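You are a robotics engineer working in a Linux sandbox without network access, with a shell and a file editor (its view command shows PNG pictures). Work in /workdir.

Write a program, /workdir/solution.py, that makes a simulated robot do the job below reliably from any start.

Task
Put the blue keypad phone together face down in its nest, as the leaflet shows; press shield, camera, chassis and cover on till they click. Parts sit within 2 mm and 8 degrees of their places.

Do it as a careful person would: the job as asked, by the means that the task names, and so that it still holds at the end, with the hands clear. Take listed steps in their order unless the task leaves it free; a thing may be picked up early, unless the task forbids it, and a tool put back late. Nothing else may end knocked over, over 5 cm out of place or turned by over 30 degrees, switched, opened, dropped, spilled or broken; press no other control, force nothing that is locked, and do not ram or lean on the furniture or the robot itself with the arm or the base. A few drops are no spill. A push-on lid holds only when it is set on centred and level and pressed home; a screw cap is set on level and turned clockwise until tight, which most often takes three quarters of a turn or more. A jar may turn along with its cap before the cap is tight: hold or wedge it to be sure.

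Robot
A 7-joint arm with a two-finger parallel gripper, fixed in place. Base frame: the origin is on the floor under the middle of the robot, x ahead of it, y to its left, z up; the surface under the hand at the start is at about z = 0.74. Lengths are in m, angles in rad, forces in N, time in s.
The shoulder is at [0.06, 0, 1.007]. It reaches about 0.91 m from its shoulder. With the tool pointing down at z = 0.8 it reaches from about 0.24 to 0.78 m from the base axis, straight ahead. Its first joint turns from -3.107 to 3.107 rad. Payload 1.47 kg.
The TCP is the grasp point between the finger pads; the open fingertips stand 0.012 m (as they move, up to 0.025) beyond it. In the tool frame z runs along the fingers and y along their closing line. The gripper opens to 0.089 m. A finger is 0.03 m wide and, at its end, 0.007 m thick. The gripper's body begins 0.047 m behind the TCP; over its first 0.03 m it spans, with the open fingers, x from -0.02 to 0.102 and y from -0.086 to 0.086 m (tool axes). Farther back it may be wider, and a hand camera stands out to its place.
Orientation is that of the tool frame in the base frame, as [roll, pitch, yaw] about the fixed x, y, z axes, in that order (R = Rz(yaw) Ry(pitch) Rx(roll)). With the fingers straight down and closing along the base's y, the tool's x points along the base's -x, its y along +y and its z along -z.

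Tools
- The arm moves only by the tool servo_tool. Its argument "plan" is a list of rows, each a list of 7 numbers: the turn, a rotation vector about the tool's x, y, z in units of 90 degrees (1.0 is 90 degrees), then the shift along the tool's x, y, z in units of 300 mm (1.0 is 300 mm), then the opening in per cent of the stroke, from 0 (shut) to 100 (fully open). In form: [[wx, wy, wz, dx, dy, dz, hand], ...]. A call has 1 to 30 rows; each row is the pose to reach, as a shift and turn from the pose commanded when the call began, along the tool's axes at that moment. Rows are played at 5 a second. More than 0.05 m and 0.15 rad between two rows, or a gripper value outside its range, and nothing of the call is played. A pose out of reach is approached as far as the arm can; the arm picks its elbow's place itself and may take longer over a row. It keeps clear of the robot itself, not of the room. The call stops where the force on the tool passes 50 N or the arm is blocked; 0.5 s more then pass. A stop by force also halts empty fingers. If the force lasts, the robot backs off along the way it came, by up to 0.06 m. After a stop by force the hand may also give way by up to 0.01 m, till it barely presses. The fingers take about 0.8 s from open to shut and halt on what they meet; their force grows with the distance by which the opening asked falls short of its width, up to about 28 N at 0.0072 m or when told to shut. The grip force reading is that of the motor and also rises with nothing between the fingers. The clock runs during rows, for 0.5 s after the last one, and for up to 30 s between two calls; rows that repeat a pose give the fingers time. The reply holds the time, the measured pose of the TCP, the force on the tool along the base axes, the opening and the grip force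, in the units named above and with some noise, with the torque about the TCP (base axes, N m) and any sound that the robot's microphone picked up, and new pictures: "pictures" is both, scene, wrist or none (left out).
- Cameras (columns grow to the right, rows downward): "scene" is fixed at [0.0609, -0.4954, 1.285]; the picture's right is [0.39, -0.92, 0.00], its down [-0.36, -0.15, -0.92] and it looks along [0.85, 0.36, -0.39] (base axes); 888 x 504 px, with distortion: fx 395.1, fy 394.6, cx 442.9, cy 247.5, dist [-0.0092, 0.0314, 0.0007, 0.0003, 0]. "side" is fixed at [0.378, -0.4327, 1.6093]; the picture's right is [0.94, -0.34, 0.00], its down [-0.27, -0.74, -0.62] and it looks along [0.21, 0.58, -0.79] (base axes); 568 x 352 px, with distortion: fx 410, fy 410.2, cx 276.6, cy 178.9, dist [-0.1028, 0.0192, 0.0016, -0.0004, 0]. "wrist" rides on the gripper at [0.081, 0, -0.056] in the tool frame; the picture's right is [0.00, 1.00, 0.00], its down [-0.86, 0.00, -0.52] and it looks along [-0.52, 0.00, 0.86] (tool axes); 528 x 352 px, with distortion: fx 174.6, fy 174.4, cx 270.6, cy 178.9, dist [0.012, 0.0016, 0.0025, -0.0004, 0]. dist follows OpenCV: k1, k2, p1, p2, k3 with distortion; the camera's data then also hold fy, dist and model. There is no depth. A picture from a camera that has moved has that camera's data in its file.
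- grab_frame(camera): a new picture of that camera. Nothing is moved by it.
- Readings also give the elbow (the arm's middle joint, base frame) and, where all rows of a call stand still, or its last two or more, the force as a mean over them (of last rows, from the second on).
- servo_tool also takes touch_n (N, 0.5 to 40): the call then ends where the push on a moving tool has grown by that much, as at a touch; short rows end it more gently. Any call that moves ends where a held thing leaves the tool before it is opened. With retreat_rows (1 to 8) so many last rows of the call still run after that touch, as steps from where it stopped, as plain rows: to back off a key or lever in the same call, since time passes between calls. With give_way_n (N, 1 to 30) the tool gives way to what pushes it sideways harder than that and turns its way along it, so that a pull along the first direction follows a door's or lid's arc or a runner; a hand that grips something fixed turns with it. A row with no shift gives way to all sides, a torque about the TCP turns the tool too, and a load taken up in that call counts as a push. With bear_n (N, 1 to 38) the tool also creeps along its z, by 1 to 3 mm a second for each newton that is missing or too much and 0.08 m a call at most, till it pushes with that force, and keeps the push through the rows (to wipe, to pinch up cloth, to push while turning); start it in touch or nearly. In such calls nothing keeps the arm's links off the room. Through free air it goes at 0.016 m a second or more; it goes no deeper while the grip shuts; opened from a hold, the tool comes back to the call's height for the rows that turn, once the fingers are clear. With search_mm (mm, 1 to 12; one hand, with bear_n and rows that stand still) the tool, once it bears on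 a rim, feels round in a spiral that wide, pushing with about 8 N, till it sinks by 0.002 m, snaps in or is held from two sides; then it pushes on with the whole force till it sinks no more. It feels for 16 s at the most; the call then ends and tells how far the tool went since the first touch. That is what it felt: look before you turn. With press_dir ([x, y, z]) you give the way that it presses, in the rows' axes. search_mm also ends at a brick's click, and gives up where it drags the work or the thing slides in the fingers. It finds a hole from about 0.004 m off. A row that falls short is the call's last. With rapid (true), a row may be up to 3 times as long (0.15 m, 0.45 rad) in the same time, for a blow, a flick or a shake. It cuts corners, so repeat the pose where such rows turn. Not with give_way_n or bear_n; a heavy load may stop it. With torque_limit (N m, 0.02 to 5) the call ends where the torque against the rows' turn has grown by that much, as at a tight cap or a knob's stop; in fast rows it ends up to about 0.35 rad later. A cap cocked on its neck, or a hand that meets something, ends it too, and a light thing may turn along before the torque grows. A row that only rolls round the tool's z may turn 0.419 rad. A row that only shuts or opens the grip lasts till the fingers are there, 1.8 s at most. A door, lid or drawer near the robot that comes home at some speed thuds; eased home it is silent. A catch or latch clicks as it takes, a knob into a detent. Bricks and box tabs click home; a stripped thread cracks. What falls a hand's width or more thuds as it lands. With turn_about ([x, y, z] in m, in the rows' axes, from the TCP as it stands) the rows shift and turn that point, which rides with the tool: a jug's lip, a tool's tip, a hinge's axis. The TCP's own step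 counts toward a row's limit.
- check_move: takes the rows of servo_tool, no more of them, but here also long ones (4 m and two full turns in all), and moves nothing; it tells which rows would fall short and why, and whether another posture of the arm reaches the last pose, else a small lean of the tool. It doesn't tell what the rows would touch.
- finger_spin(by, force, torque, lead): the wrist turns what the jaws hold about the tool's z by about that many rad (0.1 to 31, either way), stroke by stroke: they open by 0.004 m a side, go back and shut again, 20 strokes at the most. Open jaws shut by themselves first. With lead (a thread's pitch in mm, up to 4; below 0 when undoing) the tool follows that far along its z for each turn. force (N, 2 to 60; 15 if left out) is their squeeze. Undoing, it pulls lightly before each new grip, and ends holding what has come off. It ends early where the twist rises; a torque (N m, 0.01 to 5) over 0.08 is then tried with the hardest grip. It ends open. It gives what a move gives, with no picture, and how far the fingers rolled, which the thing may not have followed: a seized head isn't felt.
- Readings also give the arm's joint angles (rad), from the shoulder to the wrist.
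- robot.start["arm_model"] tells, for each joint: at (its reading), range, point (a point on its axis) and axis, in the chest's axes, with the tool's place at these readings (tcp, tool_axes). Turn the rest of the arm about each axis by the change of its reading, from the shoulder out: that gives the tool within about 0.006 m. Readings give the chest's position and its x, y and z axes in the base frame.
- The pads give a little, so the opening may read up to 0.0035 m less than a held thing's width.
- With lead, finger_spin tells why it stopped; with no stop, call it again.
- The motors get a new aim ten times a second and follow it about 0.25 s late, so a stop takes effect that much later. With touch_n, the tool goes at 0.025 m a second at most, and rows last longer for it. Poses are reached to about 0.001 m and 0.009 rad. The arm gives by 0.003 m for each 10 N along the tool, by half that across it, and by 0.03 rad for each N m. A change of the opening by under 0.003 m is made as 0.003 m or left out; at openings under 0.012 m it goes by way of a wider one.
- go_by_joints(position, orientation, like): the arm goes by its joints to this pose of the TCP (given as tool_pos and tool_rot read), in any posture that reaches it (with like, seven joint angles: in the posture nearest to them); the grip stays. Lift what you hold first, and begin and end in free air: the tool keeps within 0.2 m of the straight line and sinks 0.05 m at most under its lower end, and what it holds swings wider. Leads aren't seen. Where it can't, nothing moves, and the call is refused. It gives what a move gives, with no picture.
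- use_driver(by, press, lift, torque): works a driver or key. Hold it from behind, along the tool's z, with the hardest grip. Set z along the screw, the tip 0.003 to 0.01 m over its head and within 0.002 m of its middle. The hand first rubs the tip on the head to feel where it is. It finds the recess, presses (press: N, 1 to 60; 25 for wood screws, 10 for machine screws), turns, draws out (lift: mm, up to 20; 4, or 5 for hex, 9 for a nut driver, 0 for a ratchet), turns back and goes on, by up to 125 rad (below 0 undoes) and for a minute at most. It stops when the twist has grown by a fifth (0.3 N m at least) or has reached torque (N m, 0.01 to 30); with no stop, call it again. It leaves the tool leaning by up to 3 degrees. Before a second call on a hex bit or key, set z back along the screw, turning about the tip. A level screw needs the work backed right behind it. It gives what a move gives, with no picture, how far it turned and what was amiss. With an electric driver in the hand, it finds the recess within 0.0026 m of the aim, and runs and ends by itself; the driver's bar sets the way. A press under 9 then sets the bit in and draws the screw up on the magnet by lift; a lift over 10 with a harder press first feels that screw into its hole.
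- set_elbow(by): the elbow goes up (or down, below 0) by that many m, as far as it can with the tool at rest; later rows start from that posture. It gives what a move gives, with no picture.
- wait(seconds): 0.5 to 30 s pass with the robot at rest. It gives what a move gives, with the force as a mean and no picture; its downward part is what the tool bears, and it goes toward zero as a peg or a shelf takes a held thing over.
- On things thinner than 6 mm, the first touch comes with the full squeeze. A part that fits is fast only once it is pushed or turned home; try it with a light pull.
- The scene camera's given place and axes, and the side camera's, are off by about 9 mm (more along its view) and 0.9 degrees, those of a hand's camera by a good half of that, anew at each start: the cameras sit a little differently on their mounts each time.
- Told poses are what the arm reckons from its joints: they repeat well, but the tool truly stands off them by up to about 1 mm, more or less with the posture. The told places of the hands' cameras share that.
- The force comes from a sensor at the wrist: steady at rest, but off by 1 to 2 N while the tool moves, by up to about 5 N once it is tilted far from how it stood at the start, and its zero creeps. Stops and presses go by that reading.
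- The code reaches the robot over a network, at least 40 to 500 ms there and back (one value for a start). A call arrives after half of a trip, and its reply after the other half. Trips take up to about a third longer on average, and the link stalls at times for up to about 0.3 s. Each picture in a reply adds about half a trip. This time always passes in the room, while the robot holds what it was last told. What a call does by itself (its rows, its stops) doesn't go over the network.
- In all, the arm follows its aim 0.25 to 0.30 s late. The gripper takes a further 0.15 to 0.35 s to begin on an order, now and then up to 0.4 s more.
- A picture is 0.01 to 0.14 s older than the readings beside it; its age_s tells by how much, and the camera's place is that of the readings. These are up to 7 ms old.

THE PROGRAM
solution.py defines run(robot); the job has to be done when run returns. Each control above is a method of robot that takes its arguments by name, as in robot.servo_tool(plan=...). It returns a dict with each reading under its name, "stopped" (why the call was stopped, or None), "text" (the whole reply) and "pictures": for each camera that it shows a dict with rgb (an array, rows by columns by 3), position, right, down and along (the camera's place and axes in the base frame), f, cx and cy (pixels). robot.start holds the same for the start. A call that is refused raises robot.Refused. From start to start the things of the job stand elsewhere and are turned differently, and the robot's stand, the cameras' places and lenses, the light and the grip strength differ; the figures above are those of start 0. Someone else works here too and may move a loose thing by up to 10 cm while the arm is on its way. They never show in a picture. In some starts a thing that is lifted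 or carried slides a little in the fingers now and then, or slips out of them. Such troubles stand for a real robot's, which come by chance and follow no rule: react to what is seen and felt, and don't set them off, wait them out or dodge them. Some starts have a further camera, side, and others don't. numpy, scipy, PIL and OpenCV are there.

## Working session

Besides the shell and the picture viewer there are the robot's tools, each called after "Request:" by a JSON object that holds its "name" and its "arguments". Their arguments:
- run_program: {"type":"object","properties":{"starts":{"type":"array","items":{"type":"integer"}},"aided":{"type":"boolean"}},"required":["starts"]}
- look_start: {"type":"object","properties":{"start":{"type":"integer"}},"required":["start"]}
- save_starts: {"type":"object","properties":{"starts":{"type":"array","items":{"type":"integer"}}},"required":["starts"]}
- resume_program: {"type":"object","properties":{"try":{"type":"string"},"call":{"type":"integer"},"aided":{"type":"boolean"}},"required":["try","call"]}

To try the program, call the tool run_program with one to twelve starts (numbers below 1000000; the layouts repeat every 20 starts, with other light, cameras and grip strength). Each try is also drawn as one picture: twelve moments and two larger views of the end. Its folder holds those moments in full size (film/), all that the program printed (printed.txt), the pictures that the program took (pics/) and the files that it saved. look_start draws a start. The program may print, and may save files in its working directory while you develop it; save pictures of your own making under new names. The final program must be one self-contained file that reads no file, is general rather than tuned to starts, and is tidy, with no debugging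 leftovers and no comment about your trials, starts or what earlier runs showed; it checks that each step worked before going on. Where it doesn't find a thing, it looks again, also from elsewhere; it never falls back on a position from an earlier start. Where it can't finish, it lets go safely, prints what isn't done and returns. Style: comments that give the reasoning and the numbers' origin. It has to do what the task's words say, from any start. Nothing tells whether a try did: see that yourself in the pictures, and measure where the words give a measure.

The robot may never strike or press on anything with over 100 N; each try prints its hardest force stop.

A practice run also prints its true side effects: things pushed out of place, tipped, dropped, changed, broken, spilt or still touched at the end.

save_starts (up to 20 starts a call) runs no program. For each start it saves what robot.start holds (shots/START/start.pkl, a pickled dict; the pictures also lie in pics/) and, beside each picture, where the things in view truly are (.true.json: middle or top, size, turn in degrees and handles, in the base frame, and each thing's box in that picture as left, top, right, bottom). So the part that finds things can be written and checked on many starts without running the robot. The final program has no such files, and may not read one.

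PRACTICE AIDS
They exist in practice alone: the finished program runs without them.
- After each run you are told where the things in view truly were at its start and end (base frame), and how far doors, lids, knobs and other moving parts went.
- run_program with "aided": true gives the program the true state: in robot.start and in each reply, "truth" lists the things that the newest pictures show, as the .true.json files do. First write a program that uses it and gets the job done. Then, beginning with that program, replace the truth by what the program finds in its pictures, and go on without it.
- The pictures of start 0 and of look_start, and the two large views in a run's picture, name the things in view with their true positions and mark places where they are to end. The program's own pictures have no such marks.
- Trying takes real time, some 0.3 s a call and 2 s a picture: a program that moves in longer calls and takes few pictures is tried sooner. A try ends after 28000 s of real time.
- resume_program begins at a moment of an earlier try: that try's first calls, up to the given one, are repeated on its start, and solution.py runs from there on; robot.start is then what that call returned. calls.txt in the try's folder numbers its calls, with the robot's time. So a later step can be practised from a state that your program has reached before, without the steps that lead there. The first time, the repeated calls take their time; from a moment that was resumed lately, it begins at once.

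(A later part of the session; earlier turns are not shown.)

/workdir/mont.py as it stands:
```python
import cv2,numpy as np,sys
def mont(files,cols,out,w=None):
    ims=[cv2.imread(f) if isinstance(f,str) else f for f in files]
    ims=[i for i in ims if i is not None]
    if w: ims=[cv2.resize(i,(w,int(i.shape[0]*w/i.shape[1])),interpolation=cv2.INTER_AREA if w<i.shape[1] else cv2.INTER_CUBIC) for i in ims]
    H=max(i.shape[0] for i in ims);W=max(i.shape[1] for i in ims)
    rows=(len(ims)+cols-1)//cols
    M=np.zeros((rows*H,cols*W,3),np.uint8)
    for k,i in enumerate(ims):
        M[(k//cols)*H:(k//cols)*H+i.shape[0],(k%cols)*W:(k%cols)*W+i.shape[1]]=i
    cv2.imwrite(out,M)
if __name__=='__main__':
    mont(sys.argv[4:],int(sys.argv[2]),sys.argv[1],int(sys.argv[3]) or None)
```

```bash
cd /workdir && cat src/f_parts.py; sed -n 1,270p src/g_job.py
```

```text
# ---------------------------------------------------------------------------------------------
# The parts in the leaflet's order, and how to hold them
# ---------------------------------------------------------------------------------------------

Q = np.pi / 2

# size: width, length and height.      seat: its place in its carrier's frame, clicked home.
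# turn, shift: the hand's heading off the part's y, and its offset that way, which keep the fingers
#     off what already sits round the seat.
# rim, deck: how high over the seat its fence stands, and what lies under the fingers there.
# pat: where shut fingers meet this part and no other.
Part = namedtuple('Part', 'size carrier seat turn shift rim deck pat')
PARTS = {
    'shell':      Part((54, 120, 5.8), 'nest', (0, 0, 0), 0, 0, 3.6, 0, (0, 25, 1.2)),
    'menu pad':   Part((42, 15, 4), 'shell', (0, -5.5, 0), 0, 0, 1.2, 5.8, (0, 0, 3.9)),
    'number pad': Part((42, 39, 4), 'shell', (0, -33, 0), 0, 0, 1.2, 5.8, (0, 0, 3.9)),
    'earpiece':   Part((16, 7, 3), 'shell', (0, 51.3, 1.2), 0, -10, 1.5, 1.5, (0, -2.5, 2.7)),
    'screen':     Part((41, 41, 3), 'shell', (0, 25, 1.2), 0, 0, 1.5, 4.6, (0, 0, 2.7)),
    'board':      Part((48, 114, 1), 'shell', (0, 0, 4.2), 0, 0, 1.6, 1.6, (0, -27, 1)),
    'camera':     Part((9, 9, 5), 'board', (0, 47.3, 1), 0, -8, 1.4, 1.4, (0, 0, 4.2)),
    'shield':     Part((30, 16, 3), 'board', (0, 27.2, 1), 0, 0, 1.4, 1.4, (0, 0, 3)),
    'motor':      Part((10, 10, 4), 'board', (-15.1, 47.3, 1), -Q, -7, 1.4, 3, (-10, 0, 3.4)),
    'torch':      Part((10, 8, 5), 'board', (15.1, 47.3, 1), Q, -7, 1.4, 3, (10, 0, 4.2)),
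    'SIM':        Part((25, 15, 1), 'board', (0, -9, 1), 0, 0, 1.5, 1.5, (0, 0, 1.3)),
    'speaker':    Part((22, 15, 4), 'board', (0, -46.3, 1), 0, 0, 1.4, 1.4, (0, 0, 4.1)),
    'chassis':    Part((54, 120, 7.5), 'shell', (0, 0, 3.6), 0, 0, 2.2, -0.8, (0, 4, 4.5)),
    'battery':    Part((34, 50, 5), 'chassis', (0, -9.2, 4.9), 0, 0, 2.7, 2.7, (0, 0, 5.2)),
    'cover':      Part((54, 120, 6), 'chassis', (0, 0, 5.4), 0, 0, 2.1, 0.5, (0, 0, 6)),
}
PUSH_FITS = ('camera', 'shield', 'chassis', 'cover')
PROUD = 1.1             # a push fit stands this much higher till it has clicked
DEPTH = 4.0             # the fingertips reach this far under a part, as its pedestal is 7 mm tall; a
                        # shallow grip would let it out at the least slide
RUBBED = 8.0            # a part this near its seat is rubbed in; one farther off is picked up anew
SQUEEZE = 3.5           # asking for this much under a part's width grips it with about 18 N

# Parts that look the same after a share of a turn are taken to have turned as little as may be.
TURN_SEEN = {'motor': 0, 'camera': Q / 2, 'earpiece': Q, 'shield': Q, 'torch': Q, 'speaker': Q}

Grip = namedtuple('Grip', 'tool width')         # the tool's pose in the part's frame; the opening


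def is_long(name):
    return PARTS[name].size[1] > 100


def grip_on(name, lean, shift, skew=0.0):
    """A grip across the part. A leaning finger dips only its near corner, the toe; that goes 5 mm
    short of the point to be held."""
    part = PARTS[name]
    toe, across = 5.0 if lean else FINGER, part.size[1 if part.turn else 0]
    held = pose(*(shift * unit(Q + part.turn)), toe * np.sin(lean) - DEPTH)
    return Grip(held @ hand(Q + part.turn + skew, lean) @ pose(FINGER - toe, 0, -tip(across)),
                across / np.cos(skew) + 2 * toe * abs(np.tan(skew)))


def seated(name):
    """The drawing of a part with the dark gap that rings it in its seat."""
    if name in ('shell', 'chassis', 'cover'):
        return DRAWINGS[name]
    w, h, _ = PARTS[name].size
    gap = rect(w + 1.6, h + 1.6, r=5 if name in ('motor', 'board') else 0)
    return [flat(gap, 0.1, (30, 30, 30)), *DRAWINGS[name]]


def spread_for(name, spread):
    """The motor is round: pictures tell nothing of its turn."""
    return spread[:5] + (1e-4,) if name == 'motor' else spread


def distance(A, B):
    return np.linalg.norm(A[:2, 3] - B[:2, 3])


def covers(solids, P, T):
    """Whether the middle of T lies within the outline of a drawing at P."""
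    return bool((np.abs((inv(P) @ T)[:2, 3]) < solids[0].outlines[0].max(0) + 2).all())


def is_free(name, T, spots):
    """Whether the part could lie at T, with the others at their spots."""
    return not any(covers(DRAWINGS[n], P, T) or covers(DRAWINGS[name], T, P)
                   for n, P in spots.items() if n != name)


def misfit(name, A, B):
    """How far a corner of the part is carried, along x or y, from the pose A to the pose B."""
    w, h, _ = PARTS[name].size
    corners = box((-w / 2, w / 2), (-h / 2, h / 2), (0,))
    return np.abs(apply(inv(A) @ B, corners) - corners)[:, :2].max()

# ---------------------------------------------------------------------------------------------
# The job
# ---------------------------------------------------------------------------------------------

NEST_FLOOR = 754.0      # roughly, 14 mm over the table; it is then felt
REST, ON_MAT, ON_TABLE, ON_PHONE = -1.0, -8.0, -14.0, 6.0       # heights from the nest's floor

# Viewpoints in the nest's frame that take in the rests to its left and right.
STATION = [(-215, 80), (-215, -10), (-215, -100), (215, -100), (215, -10), (215, 80)]

# Looks at the nest: the hand's turn, lean and height, and the point under the camera. The turned
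# ones tell the camera's place from the nest's; those from far aside tell its turn.
NEST_VIEWS = [(0, 0.3, 85, 0, 15), (0, 0.3, 70, 120, 10), (0, 0.3, 70, -120, 10),
              (1.4, 0, 55, -15, 0), (-1.4, 0, 55, 15, 0), (0, 0.45, 36, 0, 0), (0, 0, 35, 0, 60)]

Load = namedtuple('Load', 'grip held')          # held: the part's pose in the tool's frame


class Unfinished(Exception):
    """The job can't be brought to its end."""


class Assembly:
    def __init__(self, robot):
        self.arm = Arm(robot)
        self.nest = pose(z=NEST_FLOOR)
        self.placed = {}        # poses of what sits in the nest
        self.spots = {}         # where each loose part was last seen
        self.seat = None        # where the part in hand is to go
        self.load = None        # what the hand holds
        self.back = 125.0       # how far behind the nest's middle the table is known to be free
        self.pats = [0.0]       # how much higher than drawn the seated parts have felt

    # --- getting about

    def travel(self, T, opening=None, **options):
        """To T, crossing with the fingertips 7 mm over the finished phone, the highest thing here."""
        A, height = self.arm.aim, self.nest[2, 3] + 24
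        stops = [raised(P, height) for P in (A, T) if raised(P, height)[2, 3] > P[2, 3] + 1]
        self.arm.go(*(stops if distance(A, T) > 8 else []), T, opening=opening, **options)

    def within_reach(self, T, point, most=0.3):
        """The tool pose T, tipped outward about `point` as far as the arm needs."""
        pivot = pose(*point, yaw_of(self.nest))
        for tilt in np.arange(0, most + 0.01, 0.03):
            P = pivot @ twist([0, 0, 0, tilt, 0, 0]) @ inv(pivot) @ T
            if reachable(P):
                break
        return P

    def over(self, point, H, height):
        """The tool, turned like H, with its camera straight over `point` and its tips `height` up."""
        T = H.copy()
        T[:2, 3] = point[:2] - (T[:3, :3] @ (self.arm.mount @ self.arm.mount_error)[:3, 3])[:2]
        T[2, 3] = point[2]
        return raised(self.within_reach(raised(T, point[2] + height), point), point[2] + height)

    def roomy(self, T):
        """The camera's housing must clear the side wall, and the leaflet, which leans back by 25
        degrees."""
        housing = box((self.arm.mount[0, 3] + 25,), (-20, 20), (-47,))
        x, y, z = apply(inv(self.nest) @ T, housing).T
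        return (y < self.back + 0.47 * (z - ON_TABLE)).all() and (x > -405).all()

    def top_view(self, name, T, grip, opening=None, ahead=0.0):
        """A picture from straight over a part, or over its seat. Taking both alike cancels most of
        what error is left in the camera's place. The lens sees only 14 degrees ahead of straight
        down, so it goes toward a long part's far end. With no grip to go by, it looks outward."""
        H = T @ grip.tool if grip else hand(bearing(T), 0.3)
        ahead = max(ahead, PARTS[name].size[1] / 2 - 18 if grip else 0) * unit(yaw_of(H))
        level = max(T[2, 3], self.nest[2, 3] + REST)
        self.travel(self.over((*(T[:2, 3] + ahead), level), H, 26), opening)
        return self.arm.look()

    # --- the nest

    def find_nest(self):
        """Looks ahead and to both sides from close by the robot, where there is surely room. The
        nest's top end is the one away from the robot."""
        arm = self.arm
        arm.go_by_joints(pose(400, 60, 1020) @ hand(0.4, 0.75))
        for height in (1020, 1100):
            for heading in (0.4, 1.1, -0.3, 1.8, -1.0):
                arm.go(pose(400, 60, height) @ hand(heading, 0.75), opening=STROKE)
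                view = arm.look(margin=6)
                T = self.sight_nest(view, pose(*(SHOULDER[:2] + 500 * unit(heading)), NEST_FLOOR), 500, np.pi)
                if T is not None:
                    turn = 0 if T[:2, 1] @ unit(bearing(T)) > 0 else np.pi
                    self.nest = pose(*T[:2, 3], NEST_FLOOR, yaw_of(T) + turn)
                    # Looking round may have twisted the upper arm; this sets the elbow upright.
                    arm.go_by_joints(pose(*(SHOULDER[:2] + 520 * unit(bearing(T))), 900) @ hand(bearing(T)))
                    return
        raise Unfinished('the nest is not in sight')

    @staticmethod
    def sight_nest(view, around, radius, turn):
        """The nest scores over 0.55, other things on the bench about 0.3 at most."""
        for T in [P for _, P in search(view, NEST, TABLE, around, radius, turn)] + [around]:
            f = fit([view], NEST, T, TABLE, spread=(20, 20, 20, 1e-4, 1e-4, 0.3), coarse=7)
            log('  nest?', f.score, f.seen, f.pose)
            if f.score * f.seen > 0.48:
                return f.pose
        return None

    def calibrate(self):
        """The hand camera sits up to 20 mm and a degree off its told place. Looks at the nest from
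        all sides and a touch on its floor give that error and the nest's pose together."""
        arm, looks = self.arm, []
        for turn, lean, height, x, y in NEST_VIEWS:
            for higher in (0, 30, 60):
                H = self.nest @ hand(Q + turn, lean)
                self.travel(self.over(apply(self.nest, (x, y, 0)), H, height + higher))
                view = arm.look(margin=6)
                T = self.sight_nest(view, self.nest, 40, 0.15)
                if T is not None:
                    looks.append((view, fit([view], NEST, T, TABLE, spread=FREE, coarse=0)))
                    self.adjust(looks, NEST_FLOOR)
                    break
        if len(looks) < len(NEST_VIEWS) - 1:
            raise Unfinished('the nest is not seen well enough')
        floors = []
        for heading in (Q, 0):
            self.travel(above(self.nest, tip(0) + 8) @ hand(heading), opening=0)
            arm.grip(0)
            floors.append(arm.sound_height(16))
            arm.rise(8)
        if None in floors:
            raise Unfinished('no floor is felt in the nest')
        self.adjust(looks, np.mean(floors))
        log('X', D(np.eye(4), arm.mount_error), 'nest', self.nest, np.array(floors), 'res', np.array([np.linalg.norm(D(v.told @ arm.mount_error @ inv(v.camera) @ f.pose, self.nest)[:3]) for v, f in looks]))

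    def adjust(self, looks, floor):
        """The camera's error and the nest's pose that agree best with the looks taken so far."""
        arm_noise = np.diag([0.15, 0.15, 0.15, 1e-3, 1e-3, 1e-3]) ** 2
        terms = [(view.told, inv(view.camera) @ f.pose, np.linalg.cholesky(inv(inv(f.info) + arm_noise)).T)
                 for view, f in looks]
        scale = np.array([8, 8, 8, 0.015, 0.015, 0.015, 8, 8, 0.015])

        def misses(p):
            T = pose(p[6], p[7], floor, p[8])
            return np.concatenate([W @ untwist(inv(told @ twist(p[:6]) @ sight) @ T) for told, sight, W in terms]
                                  + [(p / scale)[:6]])

        guess = [*untwist(self.arm.mount_error), *self.nest[:2, 3], yaw_of(self.nest)]
        p = least_squares(misses, guess, loss='soft_l1', f_scale=2, x_scale=scale).x
        self.arm.mount_error = twist(p[:6])
        self.nest = pose(p[6], p[7], floor, p[8])

    # --- finding parts

    def look_round(self, points, height):
        """Pictures from over the given points of the nest's frame."""
        views = []
        for x, y in points:
            self.travel(self.over(apply(self.nest, (x, y, 0)), self.nest @ hand(Q, 0.3), height), STROKE)
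            views.append(self.arm.look())
        return views

    def scene(self, name, T):
        """The ground's colour at T, and the other things there."""
        if distance(T, self.nest) > 100:
            return MAT if T[2, 3] > self.nest[2, 3] + ON_MAT - 1.5 else TABLE, []
        return TABLE, [(NEST, self.nest)] + [(seated(n), P) for n, P in self.placed.items() if n != name]

    def matches(self, name, view, around, radius, turn, ground=MAT):
        """Poses of the part near `around`, each with its likeness: the mean of the search's score,
        which weighs hue, and the fit's, which weighs shape. From close by, true parts reach 0.6
        and look-alikes 0.5 at most."""
        solids, found = DRAWINGS[name], []
        for score, T in search(view, solids, ground, around, radius, min(turn, TURN_SEEN.get(name, turn))):
            if score > 0.25:
                f = fit([view], solids, T, *self.scene(name, T), spread_for(name, FLAT))
                found.append(((score + f.score * f.seen) / 2, name, f.pose))
        return found

    def scan(self, name, views, level, yaw, turn):
        """Matches anywhere in the pictures. Only what lies on the phone can be in the nest."""
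        ground, found = {ON_TABLE: TABLE, ON_PHONE: GREEN}.get(level, MAT), []
        for view in views:
            around = pose(*view.camera[:2, 3], self.nest[2, 3] + level, yaw)
            found += self.matches(name, view, around, 1.2 * (view.camera[2, 3] - around[2, 3]), turn, ground)
        return [m for m in found if covers(NEST, self.nest, m[2]) == (level == ON_PHONE)]

    def survey(self, height):
        """Finds the loose parts on their rests. The likeliest match claims its place first, so a
        detail of one part is not taken for another. Gives the pictures."""
        views, spots = self.look_round(STATION, height), {}
        found = [m for name in PARTS if name not in self.placed for m in
                 self.scan(name, views, REST, yaw_of(self.nest) + (Q if name == 'cover' else 0), 0.5)]
        for likeness, name, T in sorted(found, key=lambda m: -m[0]):
            if likeness > 0.48 and name not in spots and is_free(name, T, spots):
                spots[name] = T
                log('  spot', name, likeness, apply(inv(self.nest), T[:3, 3])[:2], T, truth(name), 'next', max([0] + [m[0] for m in found if m[1] == name and distance(m[2], T) > 10]))
        # The round motor is taken to lie like its neighbour.
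        if 'motor' in spots:
            spots['motor'][:3, :3] = spots.get('torch', self.nest)[:3, :3]
        self.spots.update(spots)
        # The leaflet stands at least 70 mm behind the last row of parts.
        self.back = max([self.back] + [(inv(self.nest) @ T)[1, 3] + 70 for T in spots.values()])
        return views

    def strays(self, name, views):
        """The three likeliest places of a part that has left its rest, turned any way."""
        others = {n: T for n, T in self.spots.items() if n not in self.placed}
        found = [m for level in (REST, ON_MAT, ON_TABLE, ON_PHONE)
                 for m in self.scan(name, views, level, yaw_of(self.spots[name]), np.pi)]
        places = []
        for likeness, _, T in sorted(found, key=lambda m: -m[0]):
            if likeness > 0.4 and is_free(name, T, others) and all(distance(T, P) > 8 for P in places):
                places.append(T)
                log('  stray', name, likeness, apply(inv(self.nest), T[:3, 3]), T, truth(name))
        return places[:3]

    def guesses(self, name):
        """Where to look for a part: where it was, round that, and then all over the station."""
        yield self.spots[name]
        x, y = np.clip((inv(self.nest) @ self.spots[name])[:2, 3], (-300, -300), (400, self.back - 50))
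        yield from self.strays(name, self.look_round([(x, y + 20)], 60))
        for height in (42, 110):
            views = self.survey(height) + self.look_round([(0, 80), (0, -100)], height)
            yield self.spots[name]
            yield from self.strays(name, views)

    def locate(self, name):
        """The part's pose, and a picture from over it."""
        for T in self.guesses(name):
            x, y = (inv(self.nest) @ T)[:2, 3]
            if not (-370 < x < 430 and y < self.back - 40):
                continue
            view = self.top_view(name, T, self.plan_grip(name, T), min(STROKE, PARTS[name].size[0] + 14))
            found = self.matches(name, view, T, 12, 0.3, self.scene(name, T)[0])
            likeness, _, T = max(found, key=lambda m: m[0], default=(0, name, T))
            log('==', name, likeness, T, truth(name))
            show(f'{name}_a', [view], [(DRAWINGS[name], T)])
            if likeness > 0.52:
                self.spots[name] = T
                return T, view
        raise Unfinished(f'the {name} is not in sight')

    def seat_view(self, name, grip, opening=None):
        """Over the phone's bare lower end the picture would hold too little to go by, so it is
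        taken no farther down than 20 mm from the middle."""
        return self.top_view(name, self.seat, grip, opening, -20 - PARTS[name].seat[1])

    def follow(self, name, view, extra=()):
        """Follows the phone, which shifts in its nest, and then sets the seat by its carrier alone.
        That last fit has less to go by, so it is held close and not kept."""
        carrier = PARTS[name].carrier
        if carrier == 'nest':
            return
        shell, whole = self.placed['shell'], []
        for n, P in self.placed.items():
            M = inv(shell) @ P
            whole += [s._replace(outlines=[o @ M[:2, :2].T + M[:2, 3] for o in s.outlines],
                                 z0=s.z0 + M[2, 3], z1=s.z1 + M[2, 3]) for s in seated(n)]
        f = fit([view], whole, shell, TABLE, [(NEST, self.nest), *extra], (1, 1, 1e-3, 1e-4, 1e-4, 0.01), 1.5)
        log('  whole', f.score, f.seen, D(shell, f.pose)[[0, 1, 5]], 'in nest', D(self.nest, f.pose)[[0, 1, 5]])
        if f.score < 0.25:
            return
        self.placed = {n: f.pose @ inv(shell) @ P for n, P in self.placed.items()}
        T = self.placed[carrier]
        ground, others = self.scene(carrier, T)
        f = fit([view], seated(carrier), T, ground, [*others, *extra], (0.3, 0.3, 1e-3, 1e-4, 1e-4, 0.003), 0)
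        log('  carrier', f.score, f.seen, D(T, f.pose)[[0, 1, 5]])
        self.seat = f.pose @ pose(*PARTS[name].seat)

    # --- picking and placing

    def hand_at_seat(self, name, held):
```

```bash
cd /workdir && sed -n 270,540p src/g_job.py; cat z_dev.py build.py st.py sm.sh ed.py
```

```text
    def hand_at_seat(self, name, held):
        """A hand that is turned sideways gains no reach by leaning. It may tip, part and all, by
        up to 12 degrees: 2 mm across these small parts."""
        return self.within_reach(self.seat @ inv(held), self.seat[:3, 3], 0.21 if PARTS[name].turn else 0)

    def plan_grip(self, name, T, skews=(0.0,)):
        """The most upright grip that the arm reaches both at T and at the seat. It stays near the
        middle, since the rails under a long part stick out from 33 mm on."""
        options = [(0, PARTS[name].shift), (0, -10)] + [(lean, 0) for lean in np.arange(0.15, 0.8, 0.1)]
        for _, lean, shift, skew in sorted((lean + abs(shift) / 150 + abs(skew), lean, shift, skew)
                                           for lean, shift in options for skew in skews):
            grip = grip_on(name, lean, shift, skew)
            if all(reachable(P) and self.roomy(P) for P in (T @ grip.tool, self.hand_at_seat(name, inv(grip.tool)))):
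                log('grip', name, lean, shift, skew)
                return grip
        return None

    def close_on(self, name, T, grip, top):
        """Brings the open fingers round the part, and gives its pose. A second look from half way,
        before their shadow falls on it, gives its height if it is off its rest."""
        arm, part, solids = self.arm, PARTS[name], DRAWINGS[name]
        halfway = raised(T @ grip.tool, self.nest[2, 3] + 25)
        halfway[:2, 3] = (halfway[:2, 3] + arm.aim[:2, 3]) / 2
        self.travel(halfway, min(STROKE, grip.width + 12))
        slant = arm.look()
        f = fit([top, slant], solids, T, *self.scene(name, T), spread_for(name, LEVEL), 4)
        score = compare(slant, solids, f.pose, *self.scene(name, T), 0.7)[2]
        log('  located', f.score, score, D(T, f.pose), truth(name))
        show(f'{name}_b', [slant], [(solids, f.pose)])
        if score < 0.2:
            raise Hitch(f'the {name} is not where it was')
        if score > 0.4 and abs(f.pose[2, 3] - T[2, 3]) > 3:
            T = self.spots[name] = f.pose
        goal = T @ grip.tool
        if covers(NEST, self.nest, T) and 'board' in self.placed:
            # Lower down, the fingers would take hold of a fence and lift the board.
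            goal = above(goal, max(0, self.nest[2, 3] + 7.1 - toe_height(goal, grip.width)))
        self.travel(above(goal, 9), step=15)
        if arm.feel(9, force=3, step=2.3):
            # Off its rest the fingers meet the ground, and grip what stands over that.
            goal = above(goal, arm.tool[2, 3] - goal[2, 3] + 0.3)
            log('  !! ground', toe_height(goal, grip.width) - T[2, 3])
            if toe_height(goal, grip.width) > T[2, 3] + part.size[2] - 0.5:
                raise Hitch(f'the fingers do not get round the {name}')
        arm.land(goal, 0.45, 5)
        return T

    def swing(self, name, T, top):
        """A long part that lies across the arm's way is out of reach for a square grip. Fingers that
        close on it askew turn it on its rails till it is square to them, and so within reach."""
        arm = self.arm
        off = wrap(bearing(T) - yaw_of(T) - Q, np.pi)
        grip = self.plan_grip(name, T, np.sign(off) * np.arange(0.3, 0.65, 0.1))
        if grip is None or not is_long(name):
            raise Unfinished(f'the {name} is out of reach')
        T = self.close_on(name, T, grip, top)
        arm.grip(PARTS[name].size[0] - SQUEEZE)
        log('  skew grip', np.degrees(off), arm.opening, arm.reply['grip_force'], arm.force)
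        arm.grip(min(STROKE, grip.width + 12))
        arm.go(above(arm.aim, 20), step=5)
        turned = T @ pose(yaw=wrap(heading_of(grip.tool) - Q))
        for _, P in search(arm.look(), DRAWINGS[name], MAT, turned, 30, 0.6, 1):
            self.spots[name] = P
        log('  swung', turned, self.spots[name], truth(name))

    def pick(self, name, T, grip, top):
        arm = self.arm
        T = self.close_on(name, T, grip, top)
        arm.grip(grip.width - SQUEEZE)
        log('  gripped', arm.opening, arm.reply['grip_force'], arm.force, arm.miss(T @ grip.tool, 50))
        if not arm.holds() or arm.opening > grip.width + 2:
            raise Hitch(f'the {name} is not gripped as it should be')
        # The pads centre the part and square it; along them it stays where it lay.
        view = arm.look(grip.width, 0.5)
        x, _, z, _, pitch, _ = untwist(inv(T @ grip.tool) @ view.tool)
        self.load = Load(grip, inv(grip.tool @ twist([x, 0, z, 0, pitch, 0])))
        log('  in grip', truth(name), view.tool @ self.load.held)
        show(f'{name}_c', [view], [(DRAWINGS[name], view.tool @ self.load.held)])
        arm.go(above(arm.aim, 10), step=3)

    def place(self, name):
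        """The fingers reach below the part, so it is let go with their tips 1 mm over the phone, and
        slides down between them."""
        arm, part, (grip, held) = self.arm, PARTS[name], self.load
        goal, seat = self.hand_at_seat(name, held), self.seat[2, 3]
        foot = apply(goal @ held, corners_of(DRAWINGS[name][:1]) * (1, 1, 0))[:, 2].min()
        hover = above(goal, 1.0 + seat + max(part.rim - foot, part.deck - toe_height(goal, grip.width)))
        self.travel(above(hover, 4), step=20)
        ok = arm.land(hover, 0.2, max(part.size) / 2)
        log('  hover', ok, arm.miss(goal, max(part.size) / 2), arm.force)
        if not arm.holds():
            raise Hitch(f'the {name} slipped out')
        v2 = arm.look(grip.width, 0.5)
        log('  before release', truth(name), v2.tool @ held, arm.reply['grip_force'])
        show(f'{name}_e', [v2], [(DRAWINGS[name], v2.tool @ held)])
        # Fingers that leave at speed fling a light part, so they first only take off their squeeze.
        arm.grip(grip.width + 0.6)
        self.load, self.spots[name] = None, self.seat
        arm.grip(grip.width + 5)
        arm.go(above(arm.aim, 8), step=3)

    # --- seating

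    def inspect(self, name, grip):
        """Where the part lies, measured against its carrier in one picture."""
        solids = seated(name)
        view = self.seat_view(name, grip)
        T = above(self.seat, PROUD if name in PUSH_FITS else 0)
        ground, others = self.scene(name, T)
        f = fit([view], solids, T, ground, others, spread_for(name, FLAT), 1.5)
        if f.score < 0.6:
            near = [fit([view], solids, P, ground, others, spread_for(name, FLAT), 1.5) for _, P in
                    search(view, DRAWINGS[name], GREEN, T, 10, min(0.3, TURN_SEEN.get(name, 1)), 2)]
            f = max([f, *near], key=lambda f: f.score)
        show(f'{name}_f', [view], [(solids, f.pose)])
        if f.score < 0.4:
            log('  !! low score', f.score, D(T, f.pose))
        if f.score < 0.3:
            raise Hitch(f'the {name} is not seen in its seat')
        if not is_long(name):
            self.follow(name, view, [(solids, f.pose)])
        log('  RESULT', f.score, D(self.seat, f.pose)[[0, 1, 5]], misfit(name, self.seat, f.pose), truth(name))
        self.spots[name] = above(f.pose, self.seat[2, 3] - f.pose[2, 3])
        return self.spots[name]

    def pat(self, name, T):
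        """Sets the shut fingers on the part at T; gives how much higher it stands than when home.
        Fingers that have to tip for reach are set down by their lower edge."""
        arm, point = self.arm, T @ pose(*PARTS[name].pat)
        heading, half = (Q, FINGER) if name == 'camera' else (0, 7)
        P = point @ pose(z=tip(0)) @ hand(heading)
        if not reachable(P):
            P = self.within_reach(point @ pose(0, half - 2, tip(0)) @ hand(heading), point[:3, 3])
        self.travel(above(P, 9), 0)
        arm.grip(0)
        arm.land(above(P, 4), 0.5, 1)
        height = arm.sound_height(8)
        if height is None:
            raise Hitch(f'the {name} is not felt in its seat')
        log('  PAT', height - point[2, 3], np.median(self.pats), arm.force)
        return height - point[2, 3]

    def rub(self, name, T):
        """Draws a part that rides on its fence toward its seat under the fingers. The fence stops
        it, so the fingers go 1 mm farther, which the arm's play takes up."""
        arm = self.arm
        shift, turn = self.seat[:3, 3] - T[:3, 3], wrap(yaw_of(self.seat) - yaw_of(T))
        shift *= 1 + 1 / max(np.linalg.norm(shift), 0.3)
        log('  !! rub', shift, np.degrees(turn))
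        arm.play([pose(*(t * shift)) @ T @ pose(yaw=t * turn) @ inv(T) @ arm.aim
                  for t in (*np.linspace(0, 1, 8), 1, 1)], bear_n=3)

    def press(self, name):
        """Presses harder step by step till the click. The arm gives outward under load and would
        drag the part, so each step also eases off the sideways force."""
        arm = self.arm
        heard, z, last = arm.clicks, arm.tool[2, 3], 3
        for force in (8, 13, 18, 23, 28, 33, 38):
            side = 0.15 * arm.force[:2] - 0.07 * (force - last) * unit(bearing(arm.aim))
            arm.play([pose(*(side * k / 3)) @ arm.aim for k in (1, 2, 3, 3)],
                     bear_n=force, press_dir=(-arm.aim[2, :3]).tolist())
            last = force
            log('  press', force, arm.tool[2, 3] - z, arm.force)
            if arm.clicks > heard:
                break
        log('  CLICK', arm.clicks > heard)

    def settle(self, name, grip, clicks):
        """Looks and feels that the part is in its seat, and clicks it home if it is a push fit. A
        fence leaves a part 0.8 mm of play and holds it 1.3 mm up if it rides on it."""
        arm = self.arm
        for attempt in range(4):
            T = self.inspect(name, grip)
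            off = misfit(name, self.seat, T)
            if off > RUBBED:
                raise Hitch(f'the {name} lies beside its seat')
            proud = PROUD if name in PUSH_FITS and arm.clicks == clicks else 0
            height = self.pat(name, T) - proud
            if height < np.median(self.pats) - 2:
                raise Hitch(f'the {name} is not felt in its seat')
            # A part that a rub does not move and that lies low is in, and only seen amiss.
            allowed = 1.3 + attempt * (0.6 if is_long(name) else 0.3)
            home = height < np.median(self.pats) + 0.8 and off < allowed
            if not home:
                self.rub(name, T)
            elif proud:
                self.press(name)
            arm.rise(8)
            if home and (name not in PUSH_FITS or arm.clicks > clicks):
                self.placed[name] = T
                self.pats.append(height)
                return
        raise Hitch(f'the {name} does not go home')

    # --- the steps in order

    def back_off(self, name):
        """After a hitch: up and a little back, and on with the part if it is still in the hand."""
        arm = self.arm
        if self.load and not arm.holds():
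            T = arm.tool @ self.load.held
            self.load, self.spots[name] = None, pose(*T[:2, 3], self.nest[2, 3] + REST, yaw_of(T))
        if not self.load and arm.holds():
            arm.grip(min(STROKE, arm.opening + 8))
        self.retreat(25)

    def retreat(self, by):
        arm = self.arm
        arm.rise(20)
        arm.play(arm.line(arm.aim, pose(*(-by * unit(bearing(arm.aim))), by) @ arm.aim, 20))

    def install(self, name):
        part, clicks = PARTS[name], self.arm.clicks
        self.seat = self.placed.get(part.carrier, self.nest) @ pose(*part.seat)
        for _ in range(8):
            try:
                if self.load is None:
                    grip = self.plan_grip(name, self.spots[name]) or grip_on(name, 0, 0)
                    if name != 'shell' and distance(self.spots[name], self.nest) > 100:
                        self.follow(name, self.seat_view(name, grip, 60))
                    T, top = self.locate(name)
                    if misfit(name, self.seat, T) > 2.5:
                        grip = self.plan_grip(name, T)
                        if grip is None:
                            self.swing(name, T, top)
                            continue
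                        self.pick(name, T, grip, top)
                if self.load:
                    grip = self.load.grip
                    self.place(name)
                return self.settle(name, grip, clicks)
            except Hitch as why:
                print(f'{name}: {why}; trying again')
                log('  !! Hitch', why, truth(name))
                self.back_off(name)
        raise Unfinished(f'the {name} would not go into its seat')

    def run(self):
        self.find_nest()
        self.calibrate()
        self.spots = dict.fromkeys(PARTS, self.nest @ pose(0, -150, REST))
        self.survey(42)
        for name in PARTS:
            self.install(name)

    def withdraw(self):
        """Lets go just over what lies under the hand, and goes up and back toward the robot."""
        arm = self.arm
        arm.aim = arm.tool
        if arm.holds():
            arm.feel(45, step=3)
            arm.grip(min(STROKE, arm.opening + 8))
        self.retreat(80)


def run(robot):
    job = Assembly(robot)
    try:
        job.run()
    except (Unfinished, Hitch, robot.Refused) as why:
        print(f'Not done: {why}. Still to be fitted:', ', '.join(n for n in PARTS if n not in job.placed))
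    job.withdraw()
import pickle,time
np.set_printoptions(linewidth=250,suppress=True,precision=2,legacy='1.25')
def fmt(a):
    if isinstance(a,np.ndarray) and a.shape==(4,4):
        return '[%.2f %.2f %.2f %.2f°]'%(*a[:3,3],np.degrees(yaw_of(a)))
    if isinstance(a,(float,np.floating)): return '%.2f'%a
    if isinstance(a,tuple): return '('+' '.join(map(fmt,a))+')'
    return str(a)
NC=[0]
LOGF=open('log.txt','w')
def log(*a): print('#%d'%NC[0],*map(fmt,a),file=LOGF,flush=True)
def D(A,B): return untwist(inv(A)@B)*[1,1,1,57.3,57.3,57.3]
NAMES={'shell':'blue front shell','number pad':'white number pad','menu pad':'green menu pad','screen':'small screen module','earpiece':'black earpiece','board':'long green board','camera':'square camera','shield':'steel board shield','motor':'coin motor','torch':'white torch module','SIM':'yellow sim card','speaker':'ringer speaker','chassis':'rear chassis','battery':'small grey battery','cover':'blue battery cover'}
TRUTH={}
def truth(n):
    t=TRUTH.get(NAMES[n])
    return '' if t is None else 'TRUE %s yaw %s tilt %s z %s'%([round(1000*c) for c in t['centre'][:2]],t.get('yaw'),t.get('tilt'),[round(1000*c) for c in t.get('foot_top_z',[])])
def sounds(r):
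    return [l for l in r['text'].split('\n') if not l.split(':')[0] in ('time','tool_pos','tool_rot','contact_force','moment','opening','grip_force','joint angles','elbow','chest position','chest axes','mean force','stops so far',"joints allow a turn about the tool's z of",'truth') and len(l)<300]
def show(tag,views,things):
    ims=[]
    for v in views:
        uv=v.project(things[0][1],corners_of(things[0][0]));h,w=v.clear.shape
        u0,v0=np.clip(uv.min(0)-22,0,(w,h)).astype(int);u1,v1=np.clip(uv.max(0)+22,0,(w,h)).astype(int)
        if min(u1-u0,v1-v0)<8: continue
        fine,_=draw(v,things,(u0,v0,u1,v1))
        im=cv2.resize(v.rgb[v0:v1,u0:u1],None,fx=FINE,fy=FINE,interpolation=cv2.INTER_CUBIC)
        im=(255*np.clip(im/255*1.2,0,1)**0.65).astype(np.uint8)[:,:,::-1].copy()
        e=(fine!=np.roll(fine,1,0))|(fine!=np.roll(fine,1,1));im[e]=im[e]//2+np.array((127,0,127),np.uint8)
        c=cv2.resize(v.clear[v0:v1,u0:u1],None,fx=FINE,fy=FINE,interpolation=cv2.INTER_NEAREST);im[(c!=np.roll(c,1,0))|(c!=np.roll(c,1,1))]=(0,255,255)
        ims.append(im)
    for k,im in enumerate(ims): cv2.imwrite('ov_%03d_%s%d.jpg'%(NC[0],tag.replace(' ','-'),k),im,[1,92])
_read=Arm.read
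def read(self,reply):
    _read(self,reply)
    if reply['stopped'] and 'as was asked' not in str(reply['stopped']): log('STOP',reply['stopped'])
Arm.read=read
VIEWS=[]
_look=Arm.look
def look(self,*a,**k):
    v=_look(self,*a,**k)
    VIEWS.append(dict(call=NC[0],pic=LAST[0],tool=v.tool,X=self.mount_error,opening=self.opening,args=(a,k),mount=self.mount))
    return v
Arm.look=look
LAST=[None]
JOB=[None];SEEN={};NOW=[None]
def monitor(ts):
    j=JOB[0]
    if j is None: return
    by={t['name']:t for t in ts}
    sh=TRUTH.get(NAMES['shell'])
    for n,full in NAMES.items():
        t=by.get(full)
        if t is None or n==NOW[0] and j.load: continue
        p=np.array(t['centre'])*1000
        if n in j.placed and n!='shell':
            if NAMES['shell'] not in by: continue
            p=apply(inv(pose(*(np.array(sh['centre'][:2])*1000),754,np.radians(sh['yaw']))),p);key=n+'*'
        else: key=n
        cur=np.r_[p,t.get('tilt',0)]
        if key in SEEN and np.abs(cur-SEEN[key]).max()>1.8 and n!=NOW[0]: log('  !! MOVED',key,SEEN[key],'->',cur);SEEN[key]=cur
        if key not in SEEN or n==NOW[0]: SEEN[key]=cur
class Spy:
    def __init__(s,r): s._r=r; s.start=r.start; s.Refused=r.Refused
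    def __getattr__(s,n):
        f=getattr(s._r,n)
        def g(**k):
            NC[0]+=1; o=f(**k)
            if n=='grab_frame': LAST[0]=o['pictures'][k['camera']]
            if n!='grab_frame' and [l for l in sounds(o) if not l.startswith('stopped')]: log('   TEXT',[l for l in sounds(o) if not l.startswith('stopped')])
            for t in o.get('truth') or []: TRUTH[t['name']]=t
            if n=='grab_frame': monitor(o.get('truth') or [])
            return o
        return g
_install=Assembly.install
STATES={}
def install(self,name):
    a=self.arm
    STATES[name]=dict(call=NC[0],job={k:pickle.loads(pickle.dumps(v)) for k,v in self.__dict__.items() if k!='arm'},arm={k:getattr(a,k) for k in ('aim','asked','mount','mount_error')})
    log('#### INSTALL',name,'t=%d cpu=%d'%(a.reply.get('time',0),time.process_time()),[l for l in a.reply['text'].split('\n') if l.startswith('joint angles')],D(a.aim,a.tool))
    JOB[0]=self;NOW[0]=name
    return _install(self,name)
Assembly.install=install
_run=run
def run(robot):
    try: _run(Spy(robot))
    finally: log('END',' '.join('%s%s'%(k,v.round().astype(int).tolist()) for k,v in SEEN.items() if k[-1]=='*').replace(' ',''));pickle.dump(VIEWS,open('views.pkl','wb'));pickle.dump(STATES,open('states.pkl','wb'))
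import glob,sys
fs=sorted(glob.glob('/workdir/src/[a-y]_*.py'))
fs+=['/workdir/'+a for a in sys.argv[1:]]
open('/workdir/solution.py','w').write('\n'.join(open(f).read().rstrip('\n')+'\n' for f in fs))
compile(open('/workdir/solution.py').read(),'s','exec');print('built',fs)
import re,sys,glob,numpy as np
from collections import defaultdict
A=defaultdict(lambda:defaultdict(list))
for d in sorted(sum([glob.glob(f'runs/{a}*') for a in sys.argv[1:]],[])):
    name=None;ev=[];mx=0
    for l in open(d+'/log.txt'):
        m=re.search(r'INSTALL (.*) t=',l)
        if m: name=m.group(1)
        m=re.search(r'spot (.*?) (\d\.\d\d) .* next (\S+)',l)
        if m: A[m.group(1)]['spot'].append(float(m.group(2)));A[m.group(1)]['next'].append(float(m.group(3)))
        m=re.search(r'== (.*?) (\d\S*) ',l)
        if m: A[name]['close'].append(float(m.group(2)))
        m=re.search(r'located (\S+) (\S+)',l)
        if m: A[name]['slant'].append(float(m.group(2)))
        m=re.search(r'RESULT (\S+) \[.*?\] (\S+)',l)
        if m: A[name]['seat'].append(float(m.group(1)));A[name]['off'].append(float(m.group(2)))
        m=re.search(r'PAT (\S+) (\S+)',l)
        if m: A[name]['pat'].append(float(m.group(1))-float(m.group(2)))
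        m=re.search(r'whole (\S+)',l)
        if m: A[name]['whole'].append(float(m.group(1)))
        m=re.search(r'press (\d+) ',l)
        if m: F=int(m.group(1))
        if 'CLICK' in l: A[name]['F'].append(F)
        m=re.search(r'(before release).*TRUE \[(-?\d+), (-?\d+)\] yaw (\S+) tilt (\S+) z \[(\d+), (\d+)\] \[(\S+) (\S+) (\S+) (\S+)°',l)
        if m:
            x,y,yaw,tilt,z0,z1,X,Y,Z,W=map(float,m.groups()[1:])
            if max(abs(x-X),abs(y-Y),abs(z0-Z))>2: ev.append('SLIDE %s (%.0f %.0f %.0f t%d)'%(name,x-X,y-Y,z0-Z,tilt))
        if ('!!' in l and 'MOVED' not in l) or 'STOP' in l or 'hover False' in l or 'CLICK False' in l or ('MOVED' in l and '*' not in l): ev.append('%s:%s'%(name,' '.join(l.split())[:60]))
    print(d[5:],*ev,sep=' | ')
for n,a in A.items():
    print('%-10s'%n,'spot>=%.2f next<=%.2f close>=%.2f slant>=%.2f seat>=%.2f whole>=%.2f off %.2f/%.2f pat %.2f..%.2f'%(min(a['spot']),max(a['next']),min(a['close']),min(a['slant']),min(a['seat']),min(a['whole'] or [0]),np.median(a['off']),max(a['off']),min(a['pat']),max(a['pat'])),sorted(a['F']) or '')
#!/bin/bash
# condensed log
grep -E 'INSTALL|RESULT|PAT|CLICK|STOP|whole|carrier [0-9]|touch|X \[|Hitch|swung|skew|TEXT|!!' runs/$1/log.txt | grep -v "stops so far" | cut -c1-${2:-130}
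def sub(p,a,b):
    p='/workdir/src/'+p
    s=open(p).read();assert s.count(a)==1,(p,a,s.count(a));open(p,'w').write(s.replace(a,b))
```

```bash
cd /workdir && python st.py 019 020; ls runs | tail -30; ls -la runs/020*45* | head -20; du -sh runs; cat dev2.py
```

```text
019_start36 | earpiece:#141 !! slide | battery:#481 !! ground -7.72
019_start39 | board:#239 !! rub [-0.14 -2.02 0. ] -0.75
020_start40 | chassis:#436 !! rub [-2.48 0.75 0. ] 0.21
020_start41
020_start45 | number pad:#133 !! rub [2.23 0.1 0. ] 1.27 | cover:#520 !! rub [ 0.52 -1.76 0. ] 1.11 | cover:#529 !! rub [ 0.89 -1.81 0. ] 1.25 | cover:#538 !! rub [-0.97 -1.87 0. ] 1.59
020_start46 | SLIDE menu pad (-0 -2 -1 t1) | SLIDE torch (1 -2 -1 t1)
020_start47
020_start48 | board:#207 !! rub [-0.81 1.6 0. ] 1.03
020_start49 | board:#225 !! rub [-1.54 2.12 0. ] -0.09 | chassis:#458 !! rub [-3.38 0.46 0. ] 0.03
020_start50 | chassis:#416 !! rub [-2.41 0.3 0. ] 0.06
earpiece   spot>=0.82 next<=0.54 close>=0.79 slant>=0.88 seat>=0.83 whole>=0.77 off 0.86/1.09 pat -0.29..0.72 
camera     spot>=0.82 next<=0.60 close>=0.73 slant>=0.85 seat>=0.60 whole>=0.55 off 0.58/0.80 pat 1.15..1.52 [8, 8, 13, 13, 13, 13, 13, 13, 13, 18]
screen     spot>=0.86 next<=0.38 close>=0.86 slant>=0.84 seat>=0.93 whole>=0.83 off 0.54/1.03 pat -0.22..0.05 
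torch      spot>=0.85 next<=0.62 close>=0.80 slant>=0.83 seat>=0.95 whole>=0.46 off 0.57/0.82 pat -0.37..0.11 
speaker    spot>=0.79 next<=0.46 close>=0.80 slant>=0.87 seat>=0.85 whole>=0.59 off 0.46/0.83 pat -0.20..0.11 
number pad spot>=0.82 next<=0.54 close>=0.87 slant>=0.91 seat>=0.91 whole>=0.66 off 0.59/1.70 pat -0.23..0.68 
chassis    spot>=0.74 next<=0.38 close>=0.77 slant>=0.77 seat>=0.57 whole>=0.67 off 0.88/2.40 pat 1.10..1.45 [23, 23, 23, 23, 23, 28, 28, 28, 28, 28]
board      spot>=0.69 next<=0.39 close>=0.74 slant>=0.59 seat>=0.63 whole>=0.83 off 1.04/1.73 pat -0.56..-0.01 
battery    spot>=0.73 next<=0.50 close>=0.75 slant>=0.70 seat>=0.80 whole>=0.58 off 0.32/0.51 pat -0.30..0.31 
shield     spot>=0.65 next<=0.48 close>=0.60 slant>=0.74 seat>=0.79 whole>=0.65 off 0.34/0.60 pat 1.05..1.39 [18, 18, 18, 18, 18, 23, 23, 28, 28, 28]
cover      spot>=0.63 next<=0.38 close>=0.68 slant>=0.60 seat>=0.42 whole>=0.62 off 0.65/2.65 pat 0.99..1.50 [13, 13, 18, 18, 18, 23, 23, 23, 23, 28]
shell      spot>=0.60 next<=0.41 close>=0.67 slant>=0.61 seat>=0.62 whole>=0.00 off 0.39/0.70 pat -0.23..0.26 
SIM        spot>=0.60 next<=0.32 close>=0.77 slant>=0.77 seat>=0.78 whole>=0.58 off 0.50/0.73 pat -0.04..0.24 
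menu pad   spot>=0.59 next<=0.43 close>=0.61 slant>=0.64 seat>=0.92 whole>=0.59 off 0.28/0.80 pat -0.07..0.38 
motor      spot>=0.59 next<=0.51 close>=0.71 slant>=0.26 seat>=0.88 whole>=0.48 off 0.36/0.64 pat -0.27..0.22 
014_start19
014_start2
014_start7
015_start15
015_start19
015_start2
015_start7
016_start1
016_start15
016_start16
016_start19
016_start4
016_start7
017_start1
018_start20
018_start23
018_start24
018_start27
018_start36
018_start39
019_start36
019_start39
020_start40
020_start41
020_start45
020_start46
020_start47
020_start48
020_start49
020_start50
total 3668
drwxr-xr-x  2 agent agent    4096 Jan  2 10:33 .
drwxr-xr-x 46 agent agent    4096 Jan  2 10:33 ..
-rw-r--r--  1 agent agent   12550 Jan  1  1970 calls.txt
-rw-r--r--  1 agent agent 1130296 Jan  1  1970 film.png
-rw-r--r--  1 agent agent   20229 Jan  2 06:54 log.txt
-rw-r--r--  1 agent agent   66886 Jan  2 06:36 ov_042_shell_a0.jpg
-rw-r--r--  1 agent agent   55060 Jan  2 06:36 ov_044_shell_b0.jpg
-rw-r--r--  1 agent agent   69526 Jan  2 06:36 ov_049_shell_c0.jpg
-rw-r--r--  1 agent agent   72783 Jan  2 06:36 ov_062_shell_e0.jpg
-rw-r--r--  1 agent agent   73452 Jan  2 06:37 ov_067_shell_f0.jpg
-rw-r--r--  1 agent agent   14939 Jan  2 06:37 ov_078_menu-pad_a0.jpg
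-rw-r--r--  1 agent agent   11322 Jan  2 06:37 ov_080_menu-pad_b0.jpg
-rw-r--r--  1 agent agent   17517 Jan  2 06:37 ov_086_menu-pad_c0.jpg
-rw-r--r--  1 agent agent   18217 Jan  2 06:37 ov_096_menu-pad_e0.jpg
-rw-r--r--  1 agent agent   21723 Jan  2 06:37 ov_101_menu-pad_f0.jpg
-rw-r--r--  1 agent agent   29518 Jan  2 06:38 ov_111_number-pad_a0.jpg
-rw-r--r--  1 agent agent   20798 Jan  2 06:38 ov_113_number-pad_b0.jpg
-rw-r--r--  1 agent agent   25237 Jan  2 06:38 ov_118_number-pad_c0.jpg
-rw-r--r--  1 agent agent   26660 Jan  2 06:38 ov_123_number-pad_e0.jpg
337M	runs
import pickle,glob,sys,time,types
for f in sorted(glob.glob('/workdir/src/[a-y]_*.py')): exec(open(f).read())
from mont import mont
np.set_printoptions(linewidth=200,suppress=True,precision=2,legacy='1.25')
def P(a): return '[%.2f %.2f %.2f %.2f°]'%(*a[:3,3],np.degrees(yaw_of(a)))
def D(A,B): return untwist(inv(A)@B)*[1,1,1,57.3,57.3,57.3]
_c={}
def recs(run):
    if run not in _c: _c[run]={r['call']:r for r in pickle.load(open((glob.glob(f'/workdir/runs/{run}/views.pkl')+glob.glob(f'/workdir/runs/{run}*/views.pkl'))[0],'rb'))}
    return _c[run]
def V(run,call,X=None,**kw):
    r=recs(run)[call]
    a=Arm.__new__(Arm); a.robot=types.SimpleNamespace(grab_frame=lambda camera:{'pictures':{'wrist':r['pic']}})
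    a.mount=r['mount'];a.mount_error=r['X'] if X is None else X;a.opening=r['opening'];a.tool=r['tool']
    return a.look(*r['args'][0],**{**r['args'][1],**kw})
def overlay(v,things,m=22,z=4,gain=1.2,full=False):
    uv=v.project(things[0][1],corners_of(things[0][0]));h,w=v.clear.shape
    u0,v0=np.clip(uv.min(0)-m,0,(w,h)).astype(int);u1,v1=np.clip(uv.max(0)+m,0,(w,h)).astype(int)
    if full: u0,v0,u1,v1=0,0,w,h
    fine,_=draw(v,things,(u0,v0,u1,v1))
    im=cv2.resize(v.rgb[v0:v1,u0:u1],None,fx=FINE,fy=FINE,interpolation=cv2.INTER_CUBIC)
    im=(255*np.clip(im/255*gain,0,1)**0.65).astype(np.uint8)[:,:,::-1].copy()
    e=(fine!=np.roll(fine,1,0))|(fine!=np.roll(fine,1,1));im[e]=im[e]//2+np.array((127,0,127),np.uint8)
    c=cv2.resize(v.clear[v0:v1,u0:u1],None,fx=FINE,fy=FINE,interpolation=cv2.INTER_NEAREST);im[(c!=np.roll(c,1,0))|(c!=np.roll(c,1,1))]=(0,255,255)
    return im if z==FINE else cv2.resize(im,None,fx=z/FINE,fy=z/FINE,interpolation=cv2.INTER_AREA)
def gridded(v,T,size,scale=0.15,step=10,gain=1.2,gam=0.6):
    w,h=(int(round(s/scale)) for s in size)
    tp=np.array([[scale,0,-scale*(w-1)/2],[0,-scale,scale*(h-1)/2],[0,0,0],[0,0,1]])
    H=v.K@(inv(v.camera)@T)[:3]@tp
    im=cv2.warpPerspective(v.rgb,H,(w,h),flags=cv2.INTER_CUBIC|cv2.WARP_INVERSE_MAP)
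    im=np.clip(255*np.clip(im/255*gain,0,1)**gam,0,255).astype(np.uint8)[:,:,::-1].copy()
    if step:
      for x in np.arange(-200,200,step):
        for y in np.arange(-200,200,step):
            u,vv=int(round((w-1)/2+x/scale)),int(round((h-1)/2-y/scale))
            if 0<=u<w and 0<=vv<h: cv2.drawMarker(im,(u,vv),(255,0,255) if x or y else (0,255,255),cv2.MARKER_CROSS,5 if x and y else 11)
    return im
def row(ims,out='/tmp/m.png',maxw=1800):
    rows=[[]];x=0
    for i in ims:
        if x+i.shape[1]>maxw and rows[-1]: rows.append([]);x=0
        rows[-1].append(i);x+=i.shape[1]+4
    R=[]
    for r in rows:
        H=max(i.shape[0] for i in r);R.append(np.hstack([cv2.copyMakeBorder(i,0,H-i.shape[0]+4,0,4,0) for i in r]))
    W=max(r.shape[1] for r in R)
    cv2.imwrite(out,np.vstack([cv2.copyMakeBorder(r,0,0,0,W-r.shape[1],0) for r in R]))
def tag(im,t): 
    im=im.copy();cv2.putText(im,t,(3,14),0,0.5,(0,0,0),3);cv2.putText(im,t,(3,14),0,0.5,(0,255,0),1);return im
def log(*a): print(*[P(x) if isinstance(x,np.ndarray) and x.shape==(4,4) else (round(x,2) if isinstance(x,float) else x) for x in a])
def show(*a): pass
def truth(n): return ''
def ST(run,name):
    s=pickle.load(open(f'/workdir/runs/{run}/states.pkl','rb'))[name]
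    j=Assembly.__new__(Assembly);j.__dict__.update(s['job']);j.arm=types.SimpleNamespace(**s['arm']);j.call=s['call'];return j
```

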